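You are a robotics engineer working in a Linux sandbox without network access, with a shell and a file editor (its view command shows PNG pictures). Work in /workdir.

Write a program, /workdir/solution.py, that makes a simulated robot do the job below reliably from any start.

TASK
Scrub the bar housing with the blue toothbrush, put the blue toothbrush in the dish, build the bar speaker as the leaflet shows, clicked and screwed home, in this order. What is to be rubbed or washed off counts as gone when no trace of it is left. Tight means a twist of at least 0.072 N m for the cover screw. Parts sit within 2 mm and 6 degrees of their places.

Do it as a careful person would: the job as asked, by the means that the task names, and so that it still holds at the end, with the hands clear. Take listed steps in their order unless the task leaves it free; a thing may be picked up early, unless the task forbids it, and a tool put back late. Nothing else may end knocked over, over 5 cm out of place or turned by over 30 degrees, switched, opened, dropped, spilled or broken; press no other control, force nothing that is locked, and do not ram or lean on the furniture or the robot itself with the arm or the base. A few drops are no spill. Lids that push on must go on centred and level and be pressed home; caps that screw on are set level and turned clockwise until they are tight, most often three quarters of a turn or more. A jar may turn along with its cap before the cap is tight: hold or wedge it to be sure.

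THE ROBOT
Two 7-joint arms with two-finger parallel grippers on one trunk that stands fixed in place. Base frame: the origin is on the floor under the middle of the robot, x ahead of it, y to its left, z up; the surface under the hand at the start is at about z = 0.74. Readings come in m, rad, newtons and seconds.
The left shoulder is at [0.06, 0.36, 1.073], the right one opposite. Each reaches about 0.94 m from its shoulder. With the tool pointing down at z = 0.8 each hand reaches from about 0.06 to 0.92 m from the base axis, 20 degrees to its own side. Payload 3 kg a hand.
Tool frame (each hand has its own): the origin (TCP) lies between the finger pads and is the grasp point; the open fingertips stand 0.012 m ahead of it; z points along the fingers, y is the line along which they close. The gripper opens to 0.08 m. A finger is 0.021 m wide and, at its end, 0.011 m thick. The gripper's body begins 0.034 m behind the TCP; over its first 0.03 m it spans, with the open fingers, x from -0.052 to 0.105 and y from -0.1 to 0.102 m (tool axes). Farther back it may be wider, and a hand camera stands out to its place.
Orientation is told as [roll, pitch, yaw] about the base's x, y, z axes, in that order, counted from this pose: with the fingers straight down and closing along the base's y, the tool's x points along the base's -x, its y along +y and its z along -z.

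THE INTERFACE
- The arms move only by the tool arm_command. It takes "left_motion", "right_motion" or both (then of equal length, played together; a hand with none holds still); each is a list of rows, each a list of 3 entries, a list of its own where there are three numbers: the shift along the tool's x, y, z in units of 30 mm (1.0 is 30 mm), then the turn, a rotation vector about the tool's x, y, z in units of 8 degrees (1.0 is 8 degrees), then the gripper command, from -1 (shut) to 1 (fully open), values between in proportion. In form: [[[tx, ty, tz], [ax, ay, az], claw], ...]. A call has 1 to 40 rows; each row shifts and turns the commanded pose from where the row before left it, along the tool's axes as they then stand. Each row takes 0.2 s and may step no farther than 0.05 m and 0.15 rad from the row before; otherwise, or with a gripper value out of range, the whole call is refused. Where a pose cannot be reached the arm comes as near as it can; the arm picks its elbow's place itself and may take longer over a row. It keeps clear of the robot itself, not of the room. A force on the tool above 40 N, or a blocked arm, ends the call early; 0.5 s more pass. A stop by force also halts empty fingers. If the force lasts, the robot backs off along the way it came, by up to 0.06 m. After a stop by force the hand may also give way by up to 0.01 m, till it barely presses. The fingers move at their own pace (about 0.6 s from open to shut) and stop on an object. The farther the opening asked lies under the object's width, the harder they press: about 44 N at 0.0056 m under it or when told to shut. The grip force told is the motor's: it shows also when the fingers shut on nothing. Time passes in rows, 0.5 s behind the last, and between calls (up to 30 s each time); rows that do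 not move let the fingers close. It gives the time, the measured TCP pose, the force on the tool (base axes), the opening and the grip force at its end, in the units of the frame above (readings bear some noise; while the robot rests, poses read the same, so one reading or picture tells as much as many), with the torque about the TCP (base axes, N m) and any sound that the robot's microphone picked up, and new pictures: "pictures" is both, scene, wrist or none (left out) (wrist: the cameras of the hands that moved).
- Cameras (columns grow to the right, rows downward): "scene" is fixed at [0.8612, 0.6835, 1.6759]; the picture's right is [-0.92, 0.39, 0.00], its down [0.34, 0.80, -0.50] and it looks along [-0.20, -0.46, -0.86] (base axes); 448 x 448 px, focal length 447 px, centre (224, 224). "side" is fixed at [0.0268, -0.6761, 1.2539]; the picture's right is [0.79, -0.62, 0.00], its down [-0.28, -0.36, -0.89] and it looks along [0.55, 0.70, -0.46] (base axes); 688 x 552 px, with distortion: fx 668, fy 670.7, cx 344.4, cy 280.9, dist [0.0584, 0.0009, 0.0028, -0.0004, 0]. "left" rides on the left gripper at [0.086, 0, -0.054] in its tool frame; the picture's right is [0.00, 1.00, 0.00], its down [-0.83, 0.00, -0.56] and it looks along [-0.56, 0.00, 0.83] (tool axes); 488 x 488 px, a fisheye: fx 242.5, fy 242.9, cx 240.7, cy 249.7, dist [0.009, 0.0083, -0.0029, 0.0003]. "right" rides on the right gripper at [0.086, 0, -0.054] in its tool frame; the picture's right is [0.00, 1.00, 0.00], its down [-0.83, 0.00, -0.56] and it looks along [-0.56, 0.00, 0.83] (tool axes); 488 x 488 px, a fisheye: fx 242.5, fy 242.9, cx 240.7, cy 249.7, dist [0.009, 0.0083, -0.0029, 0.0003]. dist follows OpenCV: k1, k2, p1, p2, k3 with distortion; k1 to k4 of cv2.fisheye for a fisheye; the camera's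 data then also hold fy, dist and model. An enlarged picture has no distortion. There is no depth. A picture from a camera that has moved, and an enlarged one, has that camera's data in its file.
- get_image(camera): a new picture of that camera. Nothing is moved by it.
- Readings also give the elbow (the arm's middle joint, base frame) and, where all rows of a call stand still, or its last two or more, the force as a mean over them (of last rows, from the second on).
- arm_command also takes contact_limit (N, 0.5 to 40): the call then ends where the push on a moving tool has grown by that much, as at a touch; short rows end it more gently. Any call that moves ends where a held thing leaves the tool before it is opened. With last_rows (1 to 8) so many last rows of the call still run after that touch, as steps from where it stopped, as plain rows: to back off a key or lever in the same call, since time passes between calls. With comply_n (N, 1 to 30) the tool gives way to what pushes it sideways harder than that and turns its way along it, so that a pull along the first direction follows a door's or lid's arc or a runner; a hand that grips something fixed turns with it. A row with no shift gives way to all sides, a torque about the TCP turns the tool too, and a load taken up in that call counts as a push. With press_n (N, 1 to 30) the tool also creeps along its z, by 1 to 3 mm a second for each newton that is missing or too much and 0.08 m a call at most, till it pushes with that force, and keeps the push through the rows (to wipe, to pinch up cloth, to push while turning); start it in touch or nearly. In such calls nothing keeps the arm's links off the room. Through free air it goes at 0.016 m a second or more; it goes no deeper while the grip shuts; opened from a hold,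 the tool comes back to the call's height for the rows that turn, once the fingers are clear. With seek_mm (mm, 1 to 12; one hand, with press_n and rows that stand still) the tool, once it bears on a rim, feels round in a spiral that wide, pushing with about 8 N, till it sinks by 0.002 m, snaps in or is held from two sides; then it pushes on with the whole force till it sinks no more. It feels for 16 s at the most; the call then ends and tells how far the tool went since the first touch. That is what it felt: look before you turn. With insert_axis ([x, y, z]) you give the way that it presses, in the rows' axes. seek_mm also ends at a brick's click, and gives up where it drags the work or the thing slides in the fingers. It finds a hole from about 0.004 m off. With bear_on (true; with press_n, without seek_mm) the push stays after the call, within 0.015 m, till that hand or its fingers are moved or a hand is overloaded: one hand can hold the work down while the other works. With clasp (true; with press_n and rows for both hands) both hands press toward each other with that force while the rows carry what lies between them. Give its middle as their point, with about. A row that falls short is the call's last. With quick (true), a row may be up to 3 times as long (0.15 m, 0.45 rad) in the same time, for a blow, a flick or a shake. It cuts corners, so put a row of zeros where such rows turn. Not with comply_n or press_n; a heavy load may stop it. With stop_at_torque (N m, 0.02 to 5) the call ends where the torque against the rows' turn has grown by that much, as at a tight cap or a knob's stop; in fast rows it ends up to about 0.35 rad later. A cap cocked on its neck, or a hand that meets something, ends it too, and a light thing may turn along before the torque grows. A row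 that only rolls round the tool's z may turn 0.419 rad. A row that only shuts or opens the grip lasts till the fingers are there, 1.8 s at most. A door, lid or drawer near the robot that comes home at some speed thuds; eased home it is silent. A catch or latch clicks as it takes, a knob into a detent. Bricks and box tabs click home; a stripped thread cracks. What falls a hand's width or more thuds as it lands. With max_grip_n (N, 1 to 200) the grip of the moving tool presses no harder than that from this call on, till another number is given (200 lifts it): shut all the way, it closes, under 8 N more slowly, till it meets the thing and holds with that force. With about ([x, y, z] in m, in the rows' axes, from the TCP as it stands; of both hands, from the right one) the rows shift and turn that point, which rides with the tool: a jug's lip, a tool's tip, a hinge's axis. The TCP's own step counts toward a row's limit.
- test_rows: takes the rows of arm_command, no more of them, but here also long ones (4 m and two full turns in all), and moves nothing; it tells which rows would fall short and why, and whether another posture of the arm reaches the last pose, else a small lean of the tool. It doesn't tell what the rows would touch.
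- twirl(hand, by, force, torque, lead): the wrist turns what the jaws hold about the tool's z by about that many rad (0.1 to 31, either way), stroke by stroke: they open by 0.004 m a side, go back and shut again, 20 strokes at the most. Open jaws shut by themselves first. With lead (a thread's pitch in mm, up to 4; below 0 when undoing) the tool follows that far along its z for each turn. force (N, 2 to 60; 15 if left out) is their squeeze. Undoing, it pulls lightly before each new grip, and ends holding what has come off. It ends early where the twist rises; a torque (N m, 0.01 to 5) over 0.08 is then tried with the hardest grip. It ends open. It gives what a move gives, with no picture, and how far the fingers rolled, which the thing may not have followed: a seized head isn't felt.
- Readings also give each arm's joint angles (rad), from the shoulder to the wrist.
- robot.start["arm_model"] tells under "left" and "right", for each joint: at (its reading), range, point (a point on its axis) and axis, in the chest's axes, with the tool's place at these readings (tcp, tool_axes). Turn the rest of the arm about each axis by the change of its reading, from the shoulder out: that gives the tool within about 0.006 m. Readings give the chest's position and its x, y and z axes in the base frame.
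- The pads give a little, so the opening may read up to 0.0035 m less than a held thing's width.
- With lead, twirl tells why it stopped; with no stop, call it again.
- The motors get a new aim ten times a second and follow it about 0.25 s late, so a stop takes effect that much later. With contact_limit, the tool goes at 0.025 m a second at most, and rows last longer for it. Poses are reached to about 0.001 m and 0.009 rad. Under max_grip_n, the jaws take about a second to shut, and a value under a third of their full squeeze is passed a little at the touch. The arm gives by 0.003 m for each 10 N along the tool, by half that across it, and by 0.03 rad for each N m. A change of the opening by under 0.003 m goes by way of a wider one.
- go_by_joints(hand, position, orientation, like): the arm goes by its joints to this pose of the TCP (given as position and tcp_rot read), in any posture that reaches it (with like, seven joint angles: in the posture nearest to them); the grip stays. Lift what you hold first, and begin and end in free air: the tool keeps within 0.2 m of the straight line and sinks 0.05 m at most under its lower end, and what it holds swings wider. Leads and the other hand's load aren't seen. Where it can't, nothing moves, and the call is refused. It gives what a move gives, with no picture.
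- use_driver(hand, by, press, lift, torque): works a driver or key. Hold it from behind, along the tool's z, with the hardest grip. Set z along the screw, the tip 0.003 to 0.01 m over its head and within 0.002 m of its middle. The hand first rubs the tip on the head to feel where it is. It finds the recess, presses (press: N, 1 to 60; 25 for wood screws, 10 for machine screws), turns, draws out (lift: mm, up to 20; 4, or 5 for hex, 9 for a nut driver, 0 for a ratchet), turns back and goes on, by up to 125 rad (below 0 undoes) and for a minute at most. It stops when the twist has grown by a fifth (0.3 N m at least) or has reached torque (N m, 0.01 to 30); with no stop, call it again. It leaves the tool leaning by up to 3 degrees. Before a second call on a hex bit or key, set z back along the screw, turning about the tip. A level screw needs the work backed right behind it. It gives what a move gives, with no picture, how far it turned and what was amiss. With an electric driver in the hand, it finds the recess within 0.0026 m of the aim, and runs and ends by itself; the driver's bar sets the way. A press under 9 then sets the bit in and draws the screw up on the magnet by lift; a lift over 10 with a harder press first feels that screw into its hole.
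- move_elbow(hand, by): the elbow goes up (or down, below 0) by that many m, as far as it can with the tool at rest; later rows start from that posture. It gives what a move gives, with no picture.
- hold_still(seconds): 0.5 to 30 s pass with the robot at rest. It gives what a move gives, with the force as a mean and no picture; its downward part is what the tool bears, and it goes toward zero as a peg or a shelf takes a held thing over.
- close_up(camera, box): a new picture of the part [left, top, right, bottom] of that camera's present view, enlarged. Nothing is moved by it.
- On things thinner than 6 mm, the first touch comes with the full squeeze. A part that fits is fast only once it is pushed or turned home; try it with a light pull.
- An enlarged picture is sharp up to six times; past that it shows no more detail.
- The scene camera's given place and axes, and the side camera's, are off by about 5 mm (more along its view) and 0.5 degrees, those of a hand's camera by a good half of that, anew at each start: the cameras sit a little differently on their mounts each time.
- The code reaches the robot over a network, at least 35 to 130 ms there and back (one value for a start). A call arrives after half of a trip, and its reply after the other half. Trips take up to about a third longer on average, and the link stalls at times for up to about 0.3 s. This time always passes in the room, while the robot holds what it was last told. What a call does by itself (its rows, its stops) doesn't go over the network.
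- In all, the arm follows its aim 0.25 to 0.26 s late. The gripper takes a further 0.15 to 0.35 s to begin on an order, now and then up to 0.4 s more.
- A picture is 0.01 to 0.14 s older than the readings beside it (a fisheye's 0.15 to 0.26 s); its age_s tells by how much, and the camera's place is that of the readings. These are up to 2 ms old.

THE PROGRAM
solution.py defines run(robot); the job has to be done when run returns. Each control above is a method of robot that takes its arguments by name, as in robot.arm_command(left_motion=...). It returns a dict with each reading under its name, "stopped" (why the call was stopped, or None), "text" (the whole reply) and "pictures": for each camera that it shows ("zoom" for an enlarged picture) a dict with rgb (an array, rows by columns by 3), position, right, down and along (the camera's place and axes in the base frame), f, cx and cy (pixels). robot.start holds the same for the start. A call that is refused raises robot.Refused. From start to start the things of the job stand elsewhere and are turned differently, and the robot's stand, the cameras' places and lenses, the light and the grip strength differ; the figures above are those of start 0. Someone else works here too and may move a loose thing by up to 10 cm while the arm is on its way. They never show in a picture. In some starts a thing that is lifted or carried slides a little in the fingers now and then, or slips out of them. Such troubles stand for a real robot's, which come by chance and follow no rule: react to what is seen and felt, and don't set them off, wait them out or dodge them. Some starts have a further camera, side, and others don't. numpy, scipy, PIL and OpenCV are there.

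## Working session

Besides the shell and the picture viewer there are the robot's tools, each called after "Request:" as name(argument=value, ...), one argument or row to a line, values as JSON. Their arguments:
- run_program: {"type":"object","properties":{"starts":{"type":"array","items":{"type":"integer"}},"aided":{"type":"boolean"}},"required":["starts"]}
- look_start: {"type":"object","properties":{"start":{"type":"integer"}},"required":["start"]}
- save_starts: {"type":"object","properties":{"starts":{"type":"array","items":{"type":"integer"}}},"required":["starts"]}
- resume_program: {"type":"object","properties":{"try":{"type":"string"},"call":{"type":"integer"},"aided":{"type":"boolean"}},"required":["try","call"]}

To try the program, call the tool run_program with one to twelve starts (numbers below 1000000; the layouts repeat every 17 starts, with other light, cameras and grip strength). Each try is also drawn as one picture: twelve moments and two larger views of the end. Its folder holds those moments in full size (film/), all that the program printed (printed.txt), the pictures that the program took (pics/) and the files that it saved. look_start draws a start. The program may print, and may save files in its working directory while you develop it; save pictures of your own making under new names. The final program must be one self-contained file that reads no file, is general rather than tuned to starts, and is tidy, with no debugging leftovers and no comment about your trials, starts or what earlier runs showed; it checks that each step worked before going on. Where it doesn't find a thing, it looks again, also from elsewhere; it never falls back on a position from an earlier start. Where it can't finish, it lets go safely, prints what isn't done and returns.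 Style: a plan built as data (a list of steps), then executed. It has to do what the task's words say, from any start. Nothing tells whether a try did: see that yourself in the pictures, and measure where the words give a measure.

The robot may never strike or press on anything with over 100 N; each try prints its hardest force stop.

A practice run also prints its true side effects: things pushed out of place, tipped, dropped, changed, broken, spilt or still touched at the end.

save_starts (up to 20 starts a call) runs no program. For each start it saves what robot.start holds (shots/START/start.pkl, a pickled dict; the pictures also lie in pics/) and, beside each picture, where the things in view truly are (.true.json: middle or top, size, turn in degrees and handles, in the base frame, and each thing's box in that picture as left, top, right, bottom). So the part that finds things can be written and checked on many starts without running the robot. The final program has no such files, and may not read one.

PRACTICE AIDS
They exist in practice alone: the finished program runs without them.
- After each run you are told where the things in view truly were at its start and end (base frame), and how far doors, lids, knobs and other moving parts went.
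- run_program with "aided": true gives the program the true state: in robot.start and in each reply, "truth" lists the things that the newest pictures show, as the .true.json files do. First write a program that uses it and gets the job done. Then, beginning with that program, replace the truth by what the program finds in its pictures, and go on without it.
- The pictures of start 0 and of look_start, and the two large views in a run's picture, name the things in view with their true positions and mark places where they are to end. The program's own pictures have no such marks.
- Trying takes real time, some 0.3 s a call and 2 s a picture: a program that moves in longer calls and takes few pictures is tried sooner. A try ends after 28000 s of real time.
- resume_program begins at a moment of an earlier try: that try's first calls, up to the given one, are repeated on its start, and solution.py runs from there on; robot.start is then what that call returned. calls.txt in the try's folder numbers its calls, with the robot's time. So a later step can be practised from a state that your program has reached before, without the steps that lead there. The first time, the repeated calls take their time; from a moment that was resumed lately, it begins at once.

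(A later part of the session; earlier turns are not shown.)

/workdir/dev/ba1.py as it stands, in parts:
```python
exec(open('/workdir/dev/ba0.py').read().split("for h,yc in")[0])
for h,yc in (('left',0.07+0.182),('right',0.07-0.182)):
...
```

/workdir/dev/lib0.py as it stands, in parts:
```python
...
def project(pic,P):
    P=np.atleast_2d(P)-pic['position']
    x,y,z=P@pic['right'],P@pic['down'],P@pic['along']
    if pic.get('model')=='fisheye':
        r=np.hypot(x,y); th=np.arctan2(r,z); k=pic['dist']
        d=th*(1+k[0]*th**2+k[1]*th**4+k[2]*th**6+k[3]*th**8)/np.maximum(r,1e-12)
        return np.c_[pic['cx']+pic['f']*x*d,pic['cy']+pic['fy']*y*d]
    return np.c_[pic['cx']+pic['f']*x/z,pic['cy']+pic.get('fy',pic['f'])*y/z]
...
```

Request:
run_program(
  starts=[0,1,2,3,4,5,6,7,8],
  aided=true,
)

```text
start 0: the program ran to its end; ended at 29 s after 28 calls; force stops 0; side effects: none; picture: runs/008_start0/film.png
truly, at the start (base frame, m): blue toothbrush middle [0.76, 0.229, 0.758], turned -90.0 degrees; bar housing middle [0.515, 0.07, 0.764], turned -90.0 degrees; bar dish top [0.775, -0.015, 0.744], turned -90.0 degrees; bar cover middle [0.659, 0.106, 0.754], turned -90.0 degrees; driver gasket middle [0.484, 0.463, 0.752], turned -92.0 degrees; bar driver middle [0.666, 0.408, 0.753], turned 30.0 degrees; bass tube middle [0.628, 0.512, 0.755], turned -124.0 degrees; driver gasket middle [0.48, 0.369, 0.752], turned -90.0 degrees; bar driver middle [0.724, 0.572, 0.753], turned 50.0 degrees; bass tube middle [0.783, 0.385, 0.755], turned 30.0 degrees; bar battery middle [0.553, -0.242, 0.749], turned -18.0 degrees; main board middle [0.446, -0.249, 0.754], turned 166.0 degrees; driver clamp middle [0.423, 0.151, 0.751],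 turned -94.0 degrees; rubber foot middle [0.526, -0.362, 0.747], turned -3.0 degrees; driver clamp middle [0.887, 0.376, 0.751], turned -130.0 degrees; rubber foot middle [0.481, -0.375, 0.747], turned -113.0 degrees
truly, at the end (base frame, m): blue toothbrush middle [0.76, 0.229, 0.758], turned -90.0 degrees; bar housing middle [0.515, 0.07, 0.764], turned -90.0 degrees; bar dish top [0.775, -0.015, 0.744], turned -90.0 degrees; bar cover middle [0.659, 0.106, 0.754], turned -90.0 degrees; driver gasket middle [0.484, 0.463, 0.752], turned -92.0 degrees; bar driver middle [0.666, 0.408, 0.753], turned 30.0 degrees; bass tube middle [0.628, 0.512, 0.755], turned -124.0 degrees; driver gasket middle [0.48, 0.369, 0.752], turned -90.0 degrees; bar driver middle [0.724, 0.572, 0.753], turned 50.0 degrees; bass tube middle [0.783, 0.385, 0.755], turned 30.0 degrees; bar battery middle [0.553, -0.242, 0.749], turned -18.0 degrees; main board middle [0.446, -0.249, 0.754], turned 166.0 degrees; driver clamp middle [0.423, 0.151, 0.751], turned -94.0 degrees; rubber foot middle [0.526, -0.362, 0.747], turned -3.0 degrees; driver clamp middle [0.887, 0.376, 0.751], turned -130.0 degrees; rubber foot middle [0.481, -0.375, 0.747], turned -113.0 degrees

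start 1: the program ran to its end; ended at 28 s after 28 calls; force stops 0; side effects: none; picture: runs/008_start1/film.png
truly, at the start (base frame, m): blue toothbrush middle [0.66, 0.229, 0.758], turned -90.0 degrees; bar housing middle [0.415, 0.07, 0.764], turned -90.0 degrees; bar dish top [0.675, -0.015, 0.744], turned -90.0 degrees; bar cover middle [0.57, 0.107, 0.754], turned -88.0 degrees; driver gasket middle [0.38, 0.464, 0.752], turned -95.0 degrees; bar driver middle [0.55, 0.426, 0.753], turned 97.0 degrees; bass tube middle [0.558, 0.347, 0.755], turned -127.0 degrees; driver gasket middle [0.38, 0.374, 0.752], turned -85.0 degrees; bar driver middle [0.762, 0.361, 0.753], turned 6.0 degrees; bass tube middle [0.695, 0.556, 0.755], turned -91.0 degrees; bar battery middle [0.434, -0.24, 0.749], turned 22.0 degrees; main board middle [0.354, -0.262, 0.755], turned -170.0 degrees; driver clamp middle [0.655, 0.458, 0.751], turned -80.0 degrees; rubber foot middle [0.436, -0.399, 0.747], turned -37.0 degrees; driver clamp middle [0.481, 0.538, 0.751], turned -124.0 degrees; rubber foot middle [0.592, -0.409, 0.747], turned 82.0 degrees
truly, at the end (base frame, m): blue toothbrush middle [0.66, 0.229, 0.758], turned -90.0 degrees; bar housing middle [0.415, 0.07, 0.764], turned -90.0 degrees; bar dish top [0.675, -0.015, 0.744], turned -90.0 degrees; bar cover middle [0.57, 0.107, 0.754], turned -88.0 degrees; driver gasket middle [0.38, 0.464, 0.752], turned -95.0 degrees; bar driver middle [0.55, 0.426, 0.753], turned 97.0 degrees; bass tube middle [0.558, 0.347, 0.755], turned -127.0 degrees; driver gasket middle [0.38, 0.374, 0.752], turned -85.0 degrees; bar driver middle [0.762, 0.361, 0.753], turned 6.0 degrees; bass tube middle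 [0.695, 0.556, 0.755], turned -91.0 degrees; bar battery middle [0.434, -0.24, 0.749], turned 22.0 degrees; main board middle [0.354, -0.262, 0.755], turned -170.0 degrees; driver clamp middle [0.655, 0.458, 0.751], turned -80.0 degrees; rubber foot middle [0.436, -0.399, 0.747], turned -37.0 degrees; driver clamp middle [0.481, 0.538, 0.751], turned -124.0 degrees; rubber foot middle [0.592, -0.409, 0.747], turned 82.0 degrees

start 2: the program ran to its end; ended at 26 s after 28 calls; force stops 0; side effects: none; picture: runs/008_start2/film.png
truly, at the start (base frame, m): blue toothbrush middle [0.81, 0.129, 0.758], turned -90.0 degrees; bar housing middle [0.565, -0.03, 0.764], turned -90.0 degrees; bar dish top [0.825, -0.115, 0.744], turned -90.0 degrees; bar cover middle [0.697, -0.032, 0.754], turned -94.0 degrees; driver gasket middle [0.53, 0.361, 0.752], turned -90.0 degrees; bar driver middle [0.625, 0.407, 0.753], turned 110.0 degrees; bass tube middle [0.741, 0.275, 0.755], turned 152.0 degrees; driver gasket middle [0.531, 0.272, 0.752], turned -82.0 degrees; bar driver middle [0.656, 0.304, 0.753], turned -62.0 degrees; bass tube middle [0.726, 0.392, 0.755], turned 98.0 degrees; bar battery middle [0.602, -0.383, 0.749], turned -131.0 degrees; main board middle [0.518, -0.284, 0.756], turned 107.0 degrees; driver clamp middle [0.697, 0.217, 0.751], turned -29.0 degrees; rubber foot middle [0.609, -0.477, 0.747], turned -50.0 degrees; driver clamp middle [0.905, 0.289, 0.751], turned -32.0 degrees; rubber foot middle [0.567, -0.564, 0.747], turned 35.0 degrees
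truly, at the end (base frame, m): blue toothbrush middle [0.81, 0.129, 0.758], turned -90.0 degrees; bar housing middle [0.565, -0.03, 0.764], turned -90.0 degrees; bar dish top [0.825, -0.115, 0.744], turned -90.0 degrees; bar cover middle [0.697, -0.032, 0.754], turned -94.0 degrees; driver gasket middle [0.53, 0.361, 0.752], turned -90.0 degrees; bar driver middle [0.625, 0.407, 0.753], turned 110.0 degrees; bass tube middle [0.741, 0.275, 0.755], turned 152.0 degrees; driver gasket middle [0.531, 0.272, 0.752], turned -82.0 degrees; bar driver middle [0.656, 0.304, 0.753], turned -62.0 degrees; bass tube middle [0.726, 0.392, 0.755], turned 98.0 degrees; bar battery middle [0.602, -0.383, 0.749], turned -131.0 degrees; main board middle [0.518, -0.284, 0.756], turned 107.0 degrees; driver clamp middle [0.697, 0.217, 0.751], turned -29.0 degrees; rubber foot middle [0.609, -0.477, 0.747], turned -50.0 degrees; driver clamp middle [0.905, 0.289, 0.751], turned -32.0 degrees; rubber foot middle [0.567, -0.564, 0.747], turned 35.0 degrees

start 3: the program ran to its end; ended at 27 s after 28 calls; force stops 0; side effects: none; picture: runs/008_start3/film.png
truly, at the start (base frame, m): blue toothbrush middle [0.81, 0.129, 0.758], turned -90.0 degrees; bar housing middle [0.565, -0.03, 0.764], turned -90.0 degrees; bar dish top [0.825, -0.115, 0.744], turned -90.0 degrees; bar cover middle [0.691, -0.046, 0.754], turned -90.0 degrees; driver gasket middle [0.538, 0.366, 0.752], turned -90.0 degrees; bar driver middle [0.642, 0.359, 0.753], turned -9.0 degrees; bass tube middle [0.639, 0.459, 0.755], turned -14.0 degrees; driver gasket middle [0.53, 0.269, 0.752], turned -90.0 degrees; bar driver middle [0.611, 0.248, 0.753], turned 72.0 degrees; bass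 tube middle [0.684, 0.47, 0.755], turned -6.0 degrees; bar battery middle [0.876, -0.42, 0.749], turned 92.0 degrees; main board middle [0.523, -0.488, 0.747], turned -89.0 degrees; driver clamp middle [0.863, 0.378, 0.751], turned -112.0 degrees; rubber foot middle [0.634, -0.384, 0.747], turned -83.0 degrees; driver clamp middle [0.79, 0.297, 0.751], turned -76.0 degrees; rubber foot middle [0.583, -0.287, 0.747], turned -111.0 degrees
truly, at the end (base frame, m): blue toothbrush middle [0.81, 0.129, 0.758], turned -90.0 degrees; bar housing middle [0.565, -0.03, 0.764], turned -90.0 degrees; bar dish top [0.825, -0.115, 0.744], turned -90.0 degrees; bar cover middle [0.691, -0.046, 0.754], turned -90.0 degrees; driver gasket middle [0.538, 0.366, 0.752], turned -90.0 degrees; bar driver middle [0.642, 0.359, 0.753], turned -9.0 degrees; bass tube middle [0.639, 0.459, 0.755], turned -14.0 degrees; driver gasket middle [0.53, 0.269, 0.752], turned -90.0 degrees; bar driver middle [0.611, 0.248, 0.753], turned 72.0 degrees; bass tube middle [0.684, 0.47, 0.755], turned -6.0 degrees; bar battery middle [0.876, -0.42, 0.749], turned 92.0 degrees; main board middle [0.523, -0.488, 0.747], turned -89.0 degrees; driver clamp middle [0.863, 0.378, 0.751], turned -112.0 degrees; rubber foot middle [0.634, -0.384, 0.747], turned -83.0 degrees; driver clamp middle [0.79, 0.297, 0.751], turned -76.0 degrees; rubber foot middle [0.583, -0.287, 0.747], turned -111.0 degrees

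start 4: the program ran to its end; ended at 26 s after 28 calls; force stops 0; side effects: none; picture: runs/008_start4/film.png
truly, at the start (base frame, m): blue toothbrush middle [0.66, 0.179, 0.758], turned -90.0 degrees; bar housing middle [0.415, 0.02, 0.764], turned -90.0 degrees; bar dish top [0.675, -0.065, 0.744], turned -90.0 degrees; bar cover middle [0.552, 0.001, 0.754], turned -95.0 degrees; driver gasket middle [0.371, 0.409, 0.752], turned -91.0 degrees; bar driver middle [0.524, 0.425, 0.753], turned -135.0 degrees; bass tube middle [0.515, 0.532, 0.755], turned 80.0 degrees; driver gasket middle [0.385, 0.32, 0.752], turned -90.0 degrees; bar driver middle [0.472, 0.3, 0.753], turned -32.0 degrees; bass tube middle [0.688, 0.445, 0.755], turned 155.0 degrees; bar battery middle [0.457, -0.395, 0.749], turned -61.0 degrees; main board middle [0.483, -0.308, 0.754], turned -61.0 degrees; driver clamp middle [0.658, 0.345, 0.751], turned 49.0 degrees; rubber foot middle [0.448, -0.472, 0.747], turned -130.0 degrees; driver clamp middle [0.554, 0.273, 0.751], turned -101.0 degrees; rubber foot middle [0.333, -0.229, 0.747], turned 106.0 degrees
truly, at the end (base frame, m): blue toothbrush middle [0.66, 0.179, 0.758], turned -90.0 degrees; bar housing middle [0.415, 0.02, 0.764], turned -90.0 degrees; bar dish top [0.675, -0.065, 0.744], turned -90.0 degrees; bar cover middle [0.552, 0.001, 0.754], turned -95.0 degrees; driver gasket middle [0.371, 0.409, 0.752], turned -91.0 degrees; bar driver middle [0.524, 0.425, 0.753], turned -135.0 degrees; bass tube middle [0.515, 0.532, 0.755], turned 80.0 degrees; driver gasket middle [0.385, 0.32, 0.752], turned -90.0 degrees; bar driver middle [0.472, 0.3, 0.753], turned -32.0 degrees; bass tube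 middle [0.688, 0.445, 0.755], turned 155.0 degrees; bar battery middle [0.457, -0.395, 0.749], turned -61.0 degrees; main board middle [0.483, -0.308, 0.754], turned -61.0 degrees; driver clamp middle [0.658, 0.345, 0.751], turned 49.0 degrees; rubber foot middle [0.448, -0.472, 0.747], turned -130.0 degrees; driver clamp middle [0.554, 0.273, 0.751], turned -101.0 degrees; rubber foot middle [0.333, -0.229, 0.747], turned 106.0 degrees

start 5: the program ran to its end; ended at 27 s after 28 calls; force stops 0; side effects: none; picture: runs/008_start5/film.png
truly, at the start (base frame, m): blue toothbrush middle [0.76, 0.229, 0.758], turned -90.0 degrees; bar housing middle [0.515, 0.07, 0.764], turned -90.0 degrees; bar dish top [0.775, -0.015, 0.744], turned -90.0 degrees; bar cover middle [0.659, 0.055, 0.754], turned -86.0 degrees; driver gasket middle [0.484, 0.471, 0.752], turned -91.0 degrees; bar driver middle [0.586, 0.468, 0.753], turned -28.0 degrees; bass tube middle [0.745, 0.479, 0.755], turned 170.0 degrees; driver gasket middle [0.48, 0.369, 0.752], turned -90.0 degrees; bar driver middle [0.565, 0.372, 0.753], turned -64.0 degrees; bass tube middle [0.451, 0.56, 0.755], turned 78.0 degrees; bar battery middle [0.547, -0.389, 0.749], turned -48.0 degrees; main board middle [0.452, -0.23, 0.754], turned -73.0 degrees; driver clamp middle [0.69, 0.346, 0.751], turned 4.0 degrees; driver clamp middle [0.644, 0.575, 0.751], turned 179.0 degrees; rubber foot middle [0.575, -0.185, 0.747], turned -106.0 degrees; radio module middle [0.614, -0.258, 0.762], turned 131.0 degrees
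truly, at the end (base frame, m): blue toothbrush middle [0.76, 0.229, 0.758], turned -90.0 degrees; bar housing middle [0.515, 0.07, 0.764], turned -90.0 degrees; bar dish top [0.775, -0.015, 0.744], turned -90.0 degrees; bar cover middle [0.659, 0.055, 0.754], turned -86.0 degrees; driver gasket middle [0.484, 0.471, 0.752], turned -91.0 degrees; bar driver middle [0.586, 0.468, 0.753], turned -28.0 degrees; bass tube middle [0.745, 0.479, 0.755], turned 170.0 degrees; driver gasket middle [0.48, 0.369, 0.752], turned -90.0 degrees; bar driver middle [0.565, 0.372, 0.753], turned -64.0 degrees; bass tube middle [0.451, 0.56, 0.755], turned 78.0 degrees; bar battery middle [0.547, -0.389, 0.749], turned -48.0 degrees; main board middle [0.452, -0.23, 0.754], turned -73.0 degrees; driver clamp middle [0.69, 0.346, 0.751], turned 4.0 degrees; rubber foot middle [0.804, -0.329, 0.747], turned -21.0 degrees; driver clamp middle [0.644, 0.575, 0.751], turned 179.0 degrees; rubber foot middle [0.575, -0.185, 0.747], turned -106.0 degrees

start 6: the program ran to its end; ended at 24 s after 28 calls; force stops 0; side effects: none; picture: runs/008_start6/film.png
truly, at the start (base frame, m): blue toothbrush middle [0.66, 0.229, 0.758], turned -90.0 degrees; bar housing middle [0.415, 0.07, 0.764], turned -90.0 degrees; bar dish top [0.675, -0.015, 0.744], turned -90.0 degrees; bar cover middle [0.548, 0.06, 0.754], turned -85.0 degrees; driver gasket middle [0.383, 0.466, 0.752], turned -88.0 degrees; bar driver middle [0.771, 0.37, 0.753], turned 33.0 degrees; bass tube middle [0.655, 0.531, 0.755], turned -2.0 degrees; driver gasket middle [0.38, 0.369, 0.752], turned -90.0 degrees; bar driver middle [0.579, 0.519, 0.753], turned -99.0 degrees; bass tube middle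 [0.476, 0.498, 0.755], turned 105.0 degrees; bar battery middle [0.446, -0.41, 0.749], turned -110.0 degrees; main board middle [0.42, -0.282, 0.747], turned 140.0 degrees; driver clamp middle [0.546, 0.399, 0.751], turned 80.0 degrees; rubber foot middle [0.567, -0.303, 0.747], turned -57.0 degrees; driver clamp middle [0.621, 0.443, 0.751], turned -22.0 degrees; rubber foot middle [0.351, -0.363, 0.747], turned -53.0 degrees
truly, at the end (base frame, m): blue toothbrush middle [0.66, 0.229, 0.758], turned -90.0 degrees; bar housing middle [0.415, 0.07, 0.764], turned -90.0 degrees; bar dish top [0.675, -0.015, 0.744], turned -90.0 degrees; bar cover middle [0.548, 0.06, 0.754], turned -85.0 degrees; driver gasket middle [0.383, 0.466, 0.752], turned -88.0 degrees; bar driver middle [0.771, 0.37, 0.753], turned 33.0 degrees; bass tube middle [0.655, 0.531, 0.755], turned -2.0 degrees; driver gasket middle [0.38, 0.369, 0.752], turned -90.0 degrees; bar driver middle [0.579, 0.519, 0.753], turned -99.0 degrees; bass tube middle [0.476, 0.498, 0.755], turned 105.0 degrees; bar battery middle [0.446, -0.41, 0.749], turned -110.0 degrees; main board middle [0.42, -0.282, 0.747], turned 140.0 degrees; driver clamp middle [0.546, 0.399, 0.751], turned 80.0 degrees; rubber foot middle [0.567, -0.303, 0.747], turned -57.0 degrees; driver clamp middle [0.621, 0.443, 0.751], turned -22.0 degrees; rubber foot middle [0.351, -0.363, 0.747], turned -53.0 degrees

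start 7: the program ran to its end; ended at 25 s after 28 calls; force stops 0; side effects: none; picture: runs/008_start7/film.png
truly, at the start (base frame, m): blue toothbrush middle [0.76, 0.229, 0.758], turned -90.0 degrees; bar housing middle [0.515, 0.07, 0.764], turned -90.0 degrees; bar dish top [0.775, -0.015, 0.744], turned -90.0 degrees; bar cover middle [0.651, 0.091, 0.754], turned -94.0 degrees; driver gasket middle [0.48, 0.461, 0.752], turned -90.0 degrees; bar driver middle [0.822, 0.53, 0.753], turned 33.0 degrees; bass tube middle [0.735, 0.482, 0.755], turned 8.0 degrees; driver gasket middle [0.488, 0.364, 0.752], turned -89.0 degrees; bar driver middle [0.694, 0.356, 0.753], turned -67.0 degrees; bass tube middle [0.698, 0.54, 0.755], turned 71.0 degrees; bar battery middle [0.553, -0.205, 0.749], turned 102.0 degrees; main board middle [0.558, -0.424, 0.747], turned -94.0 degrees; driver clamp middle [0.616, 0.493, 0.751], turned 78.0 degrees; rubber foot middle [0.477, -0.416, 0.747], turned 14.0 degrees; driver clamp middle [0.512, 0.546, 0.751], turned -47.0 degrees; rubber foot middle [0.52, -0.327, 0.747], turned 52.0 degrees
truly, at the end (base frame, m): blue toothbrush middle [0.76, 0.229, 0.758], turned -90.0 degrees; bar housing middle [0.515, 0.07, 0.764], turned -90.0 degrees; bar dish top [0.775, -0.015, 0.744], turned -90.0 degrees; bar cover middle [0.651, 0.091, 0.754], turned -94.0 degrees; driver gasket middle [0.48, 0.461, 0.752], turned -90.0 degrees; bar driver middle [0.822, 0.53, 0.753], turned 33.0 degrees; bass tube middle [0.735, 0.482, 0.755], turned 8.0 degrees; driver gasket middle [0.488, 0.364, 0.752], turned -89.0 degrees; bar driver middle [0.694, 0.356, 0.753], turned -67.0 degrees; bass tube middle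 [0.698, 0.54, 0.755], turned 71.0 degrees; bar battery middle [0.553, -0.205, 0.749], turned 102.0 degrees; main board middle [0.558, -0.424, 0.747], turned -94.0 degrees; driver clamp middle [0.616, 0.493, 0.751], turned 78.0 degrees; rubber foot middle [0.477, -0.416, 0.747], turned 14.0 degrees; driver clamp middle [0.512, 0.546, 0.751], turned -47.0 degrees; rubber foot middle [0.52, -0.327, 0.747], turned 52.0 degrees

start 8: the program ran to its end; ended at 25 s after 28 calls; force stops 0; side effects: none; picture: runs/008_start8/film.png
truly, at the start (base frame, m): blue toothbrush middle [0.66, 0.229, 0.758], turned -90.0 degrees; bar housing middle [0.415, 0.07, 0.764], turned -90.0 degrees; bar dish top [0.675, -0.015, 0.744], turned -90.0 degrees; bar cover middle [0.569, 0.05, 0.754], turned -90.0 degrees; driver gasket middle [0.38, 0.461, 0.752], turned -90.0 degrees; bar driver middle [0.518, 0.537, 0.753], turned 41.0 degrees; bass tube middle [0.71, 0.288, 0.755], turned -102.0 degrees; driver gasket middle [0.384, 0.368, 0.752], turned -88.0 degrees; bar driver middle [0.494, 0.392, 0.753], turned -110.0 degrees; bass tube middle [0.438, 0.506, 0.755], turned 83.0 degrees; bar battery middle [0.351, -0.297, 0.749], turned -76.0 degrees; main board middle [0.425, -0.443, 0.747], turned 118.0 degrees; driver clamp middle [0.325, 0.49, 0.751], turned 94.0 degrees; rubber foot middle [0.464, -0.169, 0.749], turned -177.0 degrees; driver clamp middle [0.596, 0.439, 0.751], turned 52.0 degrees; rubber foot middle [0.423, -0.279, 0.747], turned -30.0 degrees
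truly, at the end (base frame, m): blue toothbrush middle [0.66, 0.229, 0.758], turned -90.0 degrees; bar housing middle [0.415, 0.07, 0.764], turned -90.0 degrees; bar dish top [0.675, -0.015, 0.744], turned -90.0 degrees; bar cover middle [0.569, 0.05, 0.754], turned -90.0 degrees; driver gasket middle [0.38, 0.461, 0.752], turned -90.0 degrees; bar driver middle [0.518, 0.537, 0.753], turned 41.0 degrees; bass tube middle [0.71, 0.288, 0.755], turned -102.0 degrees; driver gasket middle [0.384, 0.368, 0.752], turned -88.0 degrees; bar driver middle [0.494, 0.392, 0.753], turned -110.0 degrees; bass tube middle [0.438, 0.506, 0.755], turned 83.0 degrees; bar battery middle [0.351, -0.297, 0.749], turned -76.0 degrees; main board middle [0.425, -0.443, 0.747], turned 118.0 degrees; driver clamp middle [0.325, 0.49, 0.751], turned 94.0 degrees; rubber foot middle [0.464, -0.169, 0.749], turned -177.0 degrees; driver clamp middle [0.596, 0.439, 0.751], turned 52.0 degrees; rubber foot middle [0.423, -0.279, 0.747], turned -30.0 degrees
```

Request:
run_program(
  starts=[9,10,11,12,13,14,15,16],
  aided=true,
)

```text
start 9: the program ran to its end; ended at 27 s after 28 calls; force stops 0; side effects: none; picture: runs/009_start9/film.png
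truly, at the start (base frame, m): blue toothbrush middle [0.76, 0.229, 0.758], turned -90.0 degrees; bar housing middle [0.515, 0.07, 0.764], turned -90.0 degrees; bar dish top [0.775, -0.015, 0.744], turned -90.0 degrees; bar cover middle [0.639, 0.066, 0.754], turned -92.0 degrees; driver gasket middle [0.485, 0.469, 0.752], turned -87.0 degrees; bar driver middle [0.86, 0.437, 0.753], turned -103.0 degrees; bass tube middle [0.435, 0.239, 0.755], turned -177.0 degrees; driver gasket middle [0.48, 0.369, 0.752], turned -90.0 degrees; bar driver middle [0.477, 0.552, 0.753], turned -13.0 degrees; bass tube middle [0.832, 0.31, 0.755], turned 59.0 degrees; bar battery middle [0.549, -0.464, 0.749], turned 43.0 degrees; main board middle [0.509, -0.271, 0.753], turned 86.0 degrees; driver clamp middle [0.615, 0.456, 0.751], turned -97.0 degrees; rubber foot middle [0.588, -0.254, 0.747], turned -125.0 degrees; driver clamp middle [0.676, 0.327, 0.751], turned -39.0 degrees; rubber foot middle [0.64, -0.164, 0.747], turned -11.0 degrees
truly, at the end (base frame, m): blue toothbrush middle [0.76, 0.229, 0.758], turned -90.0 degrees; bar housing middle [0.515, 0.07, 0.764], turned -90.0 degrees; bar dish top [0.775, -0.015, 0.744], turned -90.0 degrees; bar cover middle [0.639, 0.066, 0.754], turned -92.0 degrees; driver gasket middle [0.485, 0.469, 0.752], turned -87.0 degrees; bar driver middle [0.86, 0.437, 0.753], turned -103.0 degrees; bass tube middle [0.435, 0.239, 0.755], turned -177.0 degrees; driver gasket middle [0.48, 0.369, 0.752], turned -90.0 degrees; bar driver middle [0.477, 0.552, 0.753], turned -13.0 degrees; bass tube middle [0.832, 0.31, 0.755], turned 59.0 degrees; bar battery middle [0.549, -0.464, 0.749], turned 43.0 degrees; main board middle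 [0.509, -0.271, 0.753], turned 86.0 degrees; driver clamp middle [0.615, 0.456, 0.751], turned -97.0 degrees; rubber foot middle [0.588, -0.254, 0.747], turned -125.0 degrees; driver clamp middle [0.676, 0.327, 0.751], turned -39.0 degrees; rubber foot middle [0.64, -0.164, 0.747], turned -11.0 degrees

start 10: the program ran to its end; ended at 24 s after 28 calls; force stops 0; side effects: none; picture: runs/009_start10/film.png
truly, at the start (base frame, m): blue toothbrush middle [0.66, 0.229, 0.758], turned -90.0 degrees; bar housing middle [0.415, 0.07, 0.764], turned -90.0 degrees; bar dish top [0.675, -0.015, 0.744], turned -90.0 degrees; bar cover middle [0.555, 0.067, 0.754], turned -93.0 degrees; driver gasket middle [0.386, 0.457, 0.752], turned -99.0 degrees; bar driver middle [0.435, 0.559, 0.753], turned 51.0 degrees; bass tube middle [0.468, 0.36, 0.755], turned -136.0 degrees; driver gasket middle [0.38, 0.369, 0.752], turned -90.0 degrees; bar driver middle [0.53, 0.512, 0.753], turned -76.0 degrees; bass tube middle [0.507, 0.304, 0.755], turned 30.0 degrees; bar battery middle [0.371, -0.4, 0.749], turned -104.0 degrees; main board middle [0.505, -0.193, 0.758], turned -72.0 degrees; driver clamp middle [0.572, 0.352, 0.751], turned -120.0 degrees; rubber foot middle [0.407, -0.185, 0.747], turned -103.0 degrees; driver clamp middle [0.653, 0.419, 0.751], turned 76.0 degrees; rubber foot middle [0.435, -0.253, 0.747], turned -37.0 degrees
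truly, at the end (base frame, m): blue toothbrush middle [0.66, 0.229, 0.758], turned -90.0 degrees; bar housing middle [0.415, 0.07, 0.764], turned -90.0 degrees; bar dish top [0.675, -0.015, 0.744], turned -90.0 degrees; bar cover middle [0.555, 0.067, 0.754], turned -93.0 degrees; driver gasket middle [0.386, 0.457, 0.752], turned -99.0 degrees; bar driver middle [0.435, 0.559, 0.753], turned 51.0 degrees; bass tube middle [0.468, 0.36, 0.755], turned -136.0 degrees; driver gasket middle [0.38, 0.369, 0.752], turned -90.0 degrees; bar driver middle [0.53, 0.512, 0.753], turned -76.0 degrees; bass tube middle [0.507, 0.304, 0.755], turned 30.0 degrees; bar battery middle [0.371, -0.4, 0.749], turned -104.0 degrees; main board middle [0.505, -0.193, 0.758], turned -72.0 degrees; driver clamp middle [0.572, 0.352, 0.751], turned -120.0 degrees; rubber foot middle [0.407, -0.185, 0.747], turned -103.0 degrees; driver clamp middle [0.653, 0.419, 0.751], turned 76.0 degrees; rubber foot middle [0.435, -0.253, 0.747], turned -37.0 degrees

start 11: the program ran to its end; ended at 27 s after 28 calls; force stops 0; side effects: none; picture: runs/009_start11/film.png
truly, at the start (base frame, m): blue toothbrush middle [0.86, 0.179, 0.758], turned -90.0 degrees; bar housing middle [0.615, 0.02, 0.764], turned -90.0 degrees; bar dish top [0.875, -0.065, 0.744], turned -90.0 degrees; bar cover middle [0.749, 0.002, 0.754], turned -88.0 degrees; driver gasket middle [0.579, 0.411, 0.752], turned -86.0 degrees; bar driver middle [0.829, 0.343, 0.753], turned -18.0 degrees; bass tube middle [0.767, 0.447, 0.755], turned 117.0 degrees; driver gasket middle [0.578, 0.317, 0.752], turned -97.0 degrees; bar driver middle [0.7, 0.373, 0.753], turned 128.0 degrees; bass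 tube middle [0.906, 0.464, 0.755], turned -124.0 degrees; bar battery middle [0.642, -0.25, 0.749], turned -163.0 degrees; main board middle [0.556, -0.268, 0.755], turned 15.0 degrees; driver clamp middle [0.821, 0.491, 0.751], turned -101.0 degrees; rubber foot middle [0.537, -0.462, 0.747], turned 95.0 degrees; driver clamp middle [0.663, 0.489, 0.751], turned 52.0 degrees; rubber foot middle [0.653, -0.442, 0.747], turned 40.0 degrees
truly, at the end (base frame, m): blue toothbrush middle [0.86, 0.179, 0.758], turned -90.0 degrees; bar housing middle [0.615, 0.02, 0.764], turned -90.0 degrees; bar dish top [0.875, -0.065, 0.744], turned -90.0 degrees; bar cover middle [0.749, 0.002, 0.754], turned -88.0 degrees; driver gasket middle [0.579, 0.411, 0.752], turned -86.0 degrees; bar driver middle [0.829, 0.343, 0.753], turned -18.0 degrees; bass tube middle [0.767, 0.447, 0.755], turned 117.0 degrees; driver gasket middle [0.578, 0.317, 0.752], turned -97.0 degrees; bar driver middle [0.7, 0.373, 0.753], turned 128.0 degrees; bass tube middle [0.906, 0.464, 0.755], turned -124.0 degrees; bar battery middle [0.642, -0.25, 0.749], turned -163.0 degrees; main board middle [0.556, -0.268, 0.755], turned 15.0 degrees; driver clamp middle [0.821, 0.491, 0.751], turned -101.0 degrees; rubber foot middle [0.537, -0.462, 0.747], turned 95.0 degrees; driver clamp middle [0.663, 0.489, 0.751], turned 52.0 degrees; rubber foot middle [0.653, -0.442, 0.747], turned 40.0 degrees

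start 12: the program ran to its end; ended at 25 s after 28 calls; force stops 0; side effects: none; picture: runs/009_start12/film.png
truly, at the start (base frame, m): blue toothbrush middle [0.71, 0.179, 0.758], turned -90.0 degrees; bar housing middle [0.465, 0.02, 0.764], turned -90.0 degrees; bar dish top [0.725, -0.065, 0.744], turned -90.0 degrees; bar cover middle [0.589, 0.012, 0.754], turned -90.0 degrees; driver gasket middle [0.432, 0.409, 0.752], turned -88.0 degrees; bar driver middle [0.586, 0.383, 0.753], turned 77.0 degrees; bass tube middle [0.76, 0.286, 0.755], turned 31.0 degrees; driver gasket middle [0.43, 0.319, 0.752], turned -90.0 degrees; bar driver middle [0.848, 0.314, 0.753], turned 40.0 degrees; bass tube middle [0.663, 0.264, 0.755], turned -81.0 degrees; bar battery middle [0.496, -0.279, 0.749], turned 27.0 degrees; main board middle [0.695, -0.452, 0.747], turned -21.0 degrees; driver clamp middle [0.371, 0.256, 0.751], turned -78.0 degrees; rubber foot middle [0.432, -0.222, 0.749], turned 178.0 degrees; driver clamp middle [0.584, 0.491, 0.751], turned 105.0 degrees; rubber foot middle [0.526, -0.347, 0.747], turned -44.0 degrees
truly, at the end (base frame, m): blue toothbrush middle [0.71, 0.179, 0.758], turned -90.0 degrees; bar housing middle [0.465, 0.02, 0.764], turned -90.0 degrees; bar dish top [0.725, -0.065, 0.744], turned -90.0 degrees; bar cover middle [0.589, 0.012, 0.754], turned -90.0 degrees; driver gasket middle [0.432, 0.409, 0.752], turned -88.0 degrees; bar driver middle [0.586, 0.383, 0.753], turned 77.0 degrees; bass tube middle [0.76, 0.286, 0.755], turned 31.0 degrees; driver gasket middle [0.43, 0.319, 0.752], turned -90.0 degrees; bar driver middle [0.848, 0.314, 0.753], turned 40.0 degrees; bass tube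 middle [0.663, 0.264, 0.755], turned -81.0 degrees; bar battery middle [0.496, -0.279, 0.749], turned 27.0 degrees; main board middle [0.695, -0.452, 0.747], turned -21.0 degrees; driver clamp middle [0.371, 0.256, 0.751], turned -78.0 degrees; rubber foot middle [0.432, -0.222, 0.749], turned 178.0 degrees; driver clamp middle [0.584, 0.491, 0.751], turned 105.0 degrees; rubber foot middle [0.526, -0.347, 0.747], turned -44.0 degrees

start 13: the program ran to its end; ended at 28 s after 28 calls; force stops 0; side effects: none; picture: runs/009_start13/film.png
truly, at the start (base frame, m): blue toothbrush middle [0.81, 0.179, 0.758], turned -90.0 degrees; bar housing middle [0.565, 0.02, 0.764], turned -90.0 degrees; bar dish top [0.825, -0.065, 0.744], turned -90.0 degrees; bar cover middle [0.688, 0.073, 0.754], turned -91.0 degrees; driver gasket middle [0.534, 0.419, 0.752], turned -82.0 degrees; bar driver middle [0.712, 0.472, 0.753], turned -86.0 degrees; bass tube middle [0.864, 0.445, 0.755], turned -99.0 degrees; driver gasket middle [0.53, 0.319, 0.752], turned -90.0 degrees; bar driver middle [0.643, 0.349, 0.753], turned -172.0 degrees; bass tube middle [0.801, 0.368, 0.755], turned 102.0 degrees; bar battery middle [0.755, -0.499, 0.749], turned 157.0 degrees; main board middle [0.5, -0.263, 0.754], turned 113.0 degrees; driver clamp middle [0.911, 0.297, 0.751], turned 39.0 degrees; rubber foot middle [0.65, -0.509, 0.747], turned 123.0 degrees; driver clamp middle [0.731, 0.365, 0.751], turned 93.0 degrees; rubber foot middle [0.686, -0.222, 0.748], turned 124.0 degrees
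truly, at the end (base frame, m): blue toothbrush middle [0.81, 0.179, 0.758], turned -90.0 degrees; bar housing middle [0.565, 0.02, 0.764], turned -90.0 degrees; bar dish top [0.825, -0.065, 0.744], turned -90.0 degrees; bar cover middle [0.688, 0.073, 0.754], turned -91.0 degrees; driver gasket middle [0.534, 0.419, 0.752], turned -82.0 degrees; bar driver middle [0.712, 0.472, 0.753], turned -86.0 degrees; bass tube middle [0.864, 0.445, 0.755], turned -99.0 degrees; driver gasket middle [0.53, 0.319, 0.752], turned -90.0 degrees; bar driver middle [0.643, 0.349, 0.753], turned -172.0 degrees; bass tube middle [0.801, 0.368, 0.755], turned 102.0 degrees; bar battery middle [0.755, -0.499, 0.749], turned 157.0 degrees; main board middle [0.5, -0.263, 0.754], turned 113.0 degrees; driver clamp middle [0.911, 0.297, 0.751], turned 39.0 degrees; rubber foot middle [0.65, -0.509, 0.747], turned 123.0 degrees; driver clamp middle [0.731, 0.365, 0.751], turned 93.0 degrees; rubber foot middle [0.686, -0.222, 0.748], turned 124.0 degrees

start 14: the program ran to its end; ended at 26 s after 28 calls; force stops 0; side effects: none; picture: runs/009_start14/film.png
truly, at the start (base frame, m): blue toothbrush middle [0.81, 0.129, 0.758], turned -90.0 degrees; bar housing middle [0.565, -0.03, 0.764], turned -90.0 degrees; bar dish top [0.825, -0.115, 0.744], turned -90.0 degrees; bar cover middle [0.701, -0.004, 0.754], turned -94.0 degrees; driver gasket middle [0.53, 0.361, 0.752], turned -90.0 degrees; bar driver middle [0.677, 0.423, 0.753], turned -138.0 degrees; bass tube middle [0.84, 0.311, 0.755], turned 23.0 degrees; driver gasket middle [0.533, 0.271, 0.752], turned -92.0 degrees; bar driver middle [0.861, 0.397, 0.753], turned -109.0 degrees; bass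 tube middle [0.586, 0.21, 0.755], turned 83.0 degrees; bar battery middle [0.57, -0.578, 0.749], turned -105.0 degrees; main board middle [0.558, -0.498, 0.747], turned -76.0 degrees; driver clamp middle [0.669, 0.301, 0.751], turned -39.0 degrees; rubber foot middle [0.574, -0.394, 0.747], turned 78.0 degrees; driver clamp middle [0.565, 0.441, 0.751], turned -179.0 degrees; rubber foot middle [0.48, -0.318, 0.747], turned -157.0 degrees
truly, at the end (base frame, m): blue toothbrush middle [0.81, 0.129, 0.758], turned -90.0 degrees; bar housing middle [0.565, -0.03, 0.764], turned -90.0 degrees; bar dish top [0.825, -0.115, 0.744], turned -90.0 degrees; bar cover middle [0.701, -0.004, 0.754], turned -94.0 degrees; driver gasket middle [0.53, 0.361, 0.752], turned -90.0 degrees; bar driver middle [0.677, 0.423, 0.753], turned -138.0 degrees; bass tube middle [0.84, 0.311, 0.755], turned 23.0 degrees; driver gasket middle [0.533, 0.271, 0.752], turned -92.0 degrees; bar driver middle [0.861, 0.397, 0.753], turned -109.0 degrees; bass tube middle [0.586, 0.21, 0.755], turned 83.0 degrees; bar battery middle [0.57, -0.578, 0.749], turned -105.0 degrees; main board middle [0.558, -0.498, 0.747], turned -76.0 degrees; driver clamp middle [0.669, 0.301, 0.751], turned -39.0 degrees; rubber foot middle [0.574, -0.394, 0.747], turned 78.0 degrees; driver clamp middle [0.565, 0.441, 0.751], turned -179.0 degrees; rubber foot middle [0.48, -0.318, 0.747], turned -157.0 degrees

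start 15: the program ran to its end; ended at 29 s after 28 calls; force stops 0; side effects: none; picture: runs/009_start15/film.png
truly, at the start (base frame, m): blue toothbrush middle [0.81, 0.129, 0.758], turned -90.0 degrees; bar housing middle [0.565, -0.03, 0.764], turned -90.0 degrees; bar dish top [0.825, -0.115, 0.744], turned -90.0 degrees; bar cover middle [0.704, 0.014, 0.754], turned -92.0 degrees; driver gasket middle [0.529, 0.362, 0.752], turned -79.0 degrees; bar driver middle [0.933, 0.277, 0.753], turned 49.0 degrees; bass tube middle [0.81, 0.305, 0.755], turned -141.0 degrees; driver gasket middle [0.53, 0.269, 0.752], turned -90.0 degrees; bar driver middle [0.638, 0.3, 0.753], turned -37.0 degrees; bass tube middle [0.751, 0.451, 0.755], turned -138.0 degrees; bar battery middle [0.465, -0.114, 0.749], turned 176.0 degrees; main board middle [0.705, -0.307, 0.755], turned 95.0 degrees; driver clamp middle [0.68, 0.441, 0.751], turned -102.0 degrees; rubber foot middle [0.549, -0.532, 0.747], turned 1.0 degrees; driver clamp middle [0.891, 0.378, 0.751], turned -162.0 degrees; rubber foot middle [0.49, -0.3, 0.747], turned 170.0 degrees
truly, at the end (base frame, m): blue toothbrush middle [0.81, 0.129, 0.758], turned -90.0 degrees; bar housing middle [0.565, -0.03, 0.764], turned -90.0 degrees; bar dish top [0.825, -0.115, 0.744], turned -90.0 degrees; bar cover middle [0.704, 0.014, 0.754], turned -92.0 degrees; driver gasket middle [0.529, 0.362, 0.752], turned -79.0 degrees; bar driver middle [0.933, 0.277, 0.753], turned 49.0 degrees; bass tube middle [0.81, 0.305, 0.755], turned -141.0 degrees; driver gasket middle [0.53, 0.269, 0.752], turned -90.0 degrees; bar driver middle [0.638, 0.3, 0.753], turned -37.0 degrees; bass tube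 middle [0.751, 0.451, 0.755], turned -138.0 degrees; bar battery middle [0.465, -0.114, 0.749], turned 176.0 degrees; main board middle [0.705, -0.307, 0.755], turned 95.0 degrees; driver clamp middle [0.68, 0.441, 0.751], turned -102.0 degrees; rubber foot middle [0.549, -0.532, 0.747], turned 1.0 degrees; driver clamp middle [0.891, 0.378, 0.751], turned -162.0 degrees; rubber foot middle [0.49, -0.3, 0.747], turned 170.0 degrees

start 16: the program ran to its end; ended at 25 s after 28 calls; force stops 0; side effects: none; picture: runs/009_start16/film.png
truly, at the start (base frame, m): blue toothbrush middle [0.71, 0.229, 0.758], turned -90.0 degrees; bar housing middle [0.465, 0.07, 0.764], turned -90.0 degrees; bar dish top [0.725, -0.015, 0.744], turned -90.0 degrees; bar cover middle [0.601, 0.067, 0.754], turned -93.0 degrees; driver gasket middle [0.439, 0.462, 0.752], turned -90.0 degrees; bar driver middle [0.609, 0.549, 0.753], turned 141.0 degrees; bass tube middle [0.365, 0.456, 0.755], turned -150.0 degrees; driver gasket middle [0.422, 0.367, 0.752], turned -91.0 degrees; bar driver middle [0.523, 0.357, 0.753], turned 90.0 degrees; bass tube middle [0.588, 0.463, 0.755], turned -162.0 degrees; bar battery middle [0.668, -0.436, 0.749], turned 102.0 degrees; main board middle [0.472, -0.408, 0.747], turned 87.0 degrees; driver clamp middle [0.753, 0.281, 0.751], turned -79.0 degrees; rubber foot middle [0.541, -0.247, 0.747], turned -168.0 degrees; driver clamp middle [0.625, 0.386, 0.751], turned 47.0 degrees; rubber foot middle [0.381, -0.39, 0.747], turned -149.0 degrees
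truly, at the end (base frame, m): blue toothbrush middle [0.71, 0.229, 0.758], turned -90.0 degrees; bar housing middle [0.465, 0.07, 0.764], turned -90.0 degrees; bar dish top [0.725, -0.015, 0.744], turned -90.0 degrees; bar cover middle [0.601, 0.067, 0.754], turned -93.0 degrees; driver gasket middle [0.439, 0.462, 0.752], turned -90.0 degrees; bar driver middle [0.609, 0.549, 0.753], turned 141.0 degrees; bass tube middle [0.365, 0.456, 0.755], turned -150.0 degrees; driver gasket middle [0.422, 0.367, 0.752], turned -91.0 degrees; bar driver middle [0.523, 0.357, 0.753], turned 90.0 degrees; bass tube middle [0.588, 0.463, 0.755], turned -162.0 degrees; bar battery middle [0.668, -0.436, 0.749], turned 102.0 degrees; main board middle [0.472, -0.408, 0.747], turned 87.0 degrees; driver clamp middle [0.753, 0.281, 0.751], turned -79.0 degrees; rubber foot middle [0.541, -0.247, 0.747], turned -168.0 degrees; driver clamp middle [0.625, 0.386, 0.751], turned 47.0 degrees; rubber foot middle [0.381, -0.39, 0.747], turned -149.0 degrees
```

```bash
cd /workdir
cat > dev/mosaic.py <<'E'
import sys,glob; sys.path.insert(0,'/workdir/dev')
from lib0 import *
def mosaic(s,xr,yr,res,z=0.748):
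    d=glob.glob(f'/workdir/runs/00[89]_start{s}')[0]
    pics=[pickle.load(open(f'{d}/s{k}.pkl','rb')) for k in range(10)]
    H=pics[0]['H']
    xs=np.arange(xr[0],xr[1],res); ys=np.arange(yr[0],yr[1],res)
    X,Y=np.meshgrid(xs,ys,indexing='ij'); P=np.c_[X.ravel()+H[0],Y.ravel()+H[1],np.full(X.size,z)]
    out=np.zeros(X.shape+(3,),np.uint8); best=np.full(X.shape,1e9)
    for p in pics:
        uv=project(p,P).reshape(X.shape+(2,)).astype(np.float32)
        im=cv2.remap(p['rgb'],uv[...,0],uv[...,1],cv2.INTER_LINEAR)
        dd=np.abs(uv-244).max(-1); m=(dd<243)&(dd<best); out[m]=im[m]; best[m]=dd[m]
    return out
if __name__=='__main__':
    for name,ss in (('a',range(0,9)),('b',range(9,17))):
        ims=[]
        for s in ss:
            m=mosaic(s,(-0.13,0.37),(-0.62,-0.12),0.001)[...,::-1].copy(); cv2.putText(m,str(s),(5,25),0,0.9,(0,255,255),2); ims.append(m)
        while len(ims)<9: ims.append(ims[0]*0)
        cv2.imwrite(f'/tmp/{name}.png',np.vstack([np.hstack(ims[i:i+3]) for i in (0,3,6)]))
E
python3 dev/mosaic.py
```

```text
(no output)
```

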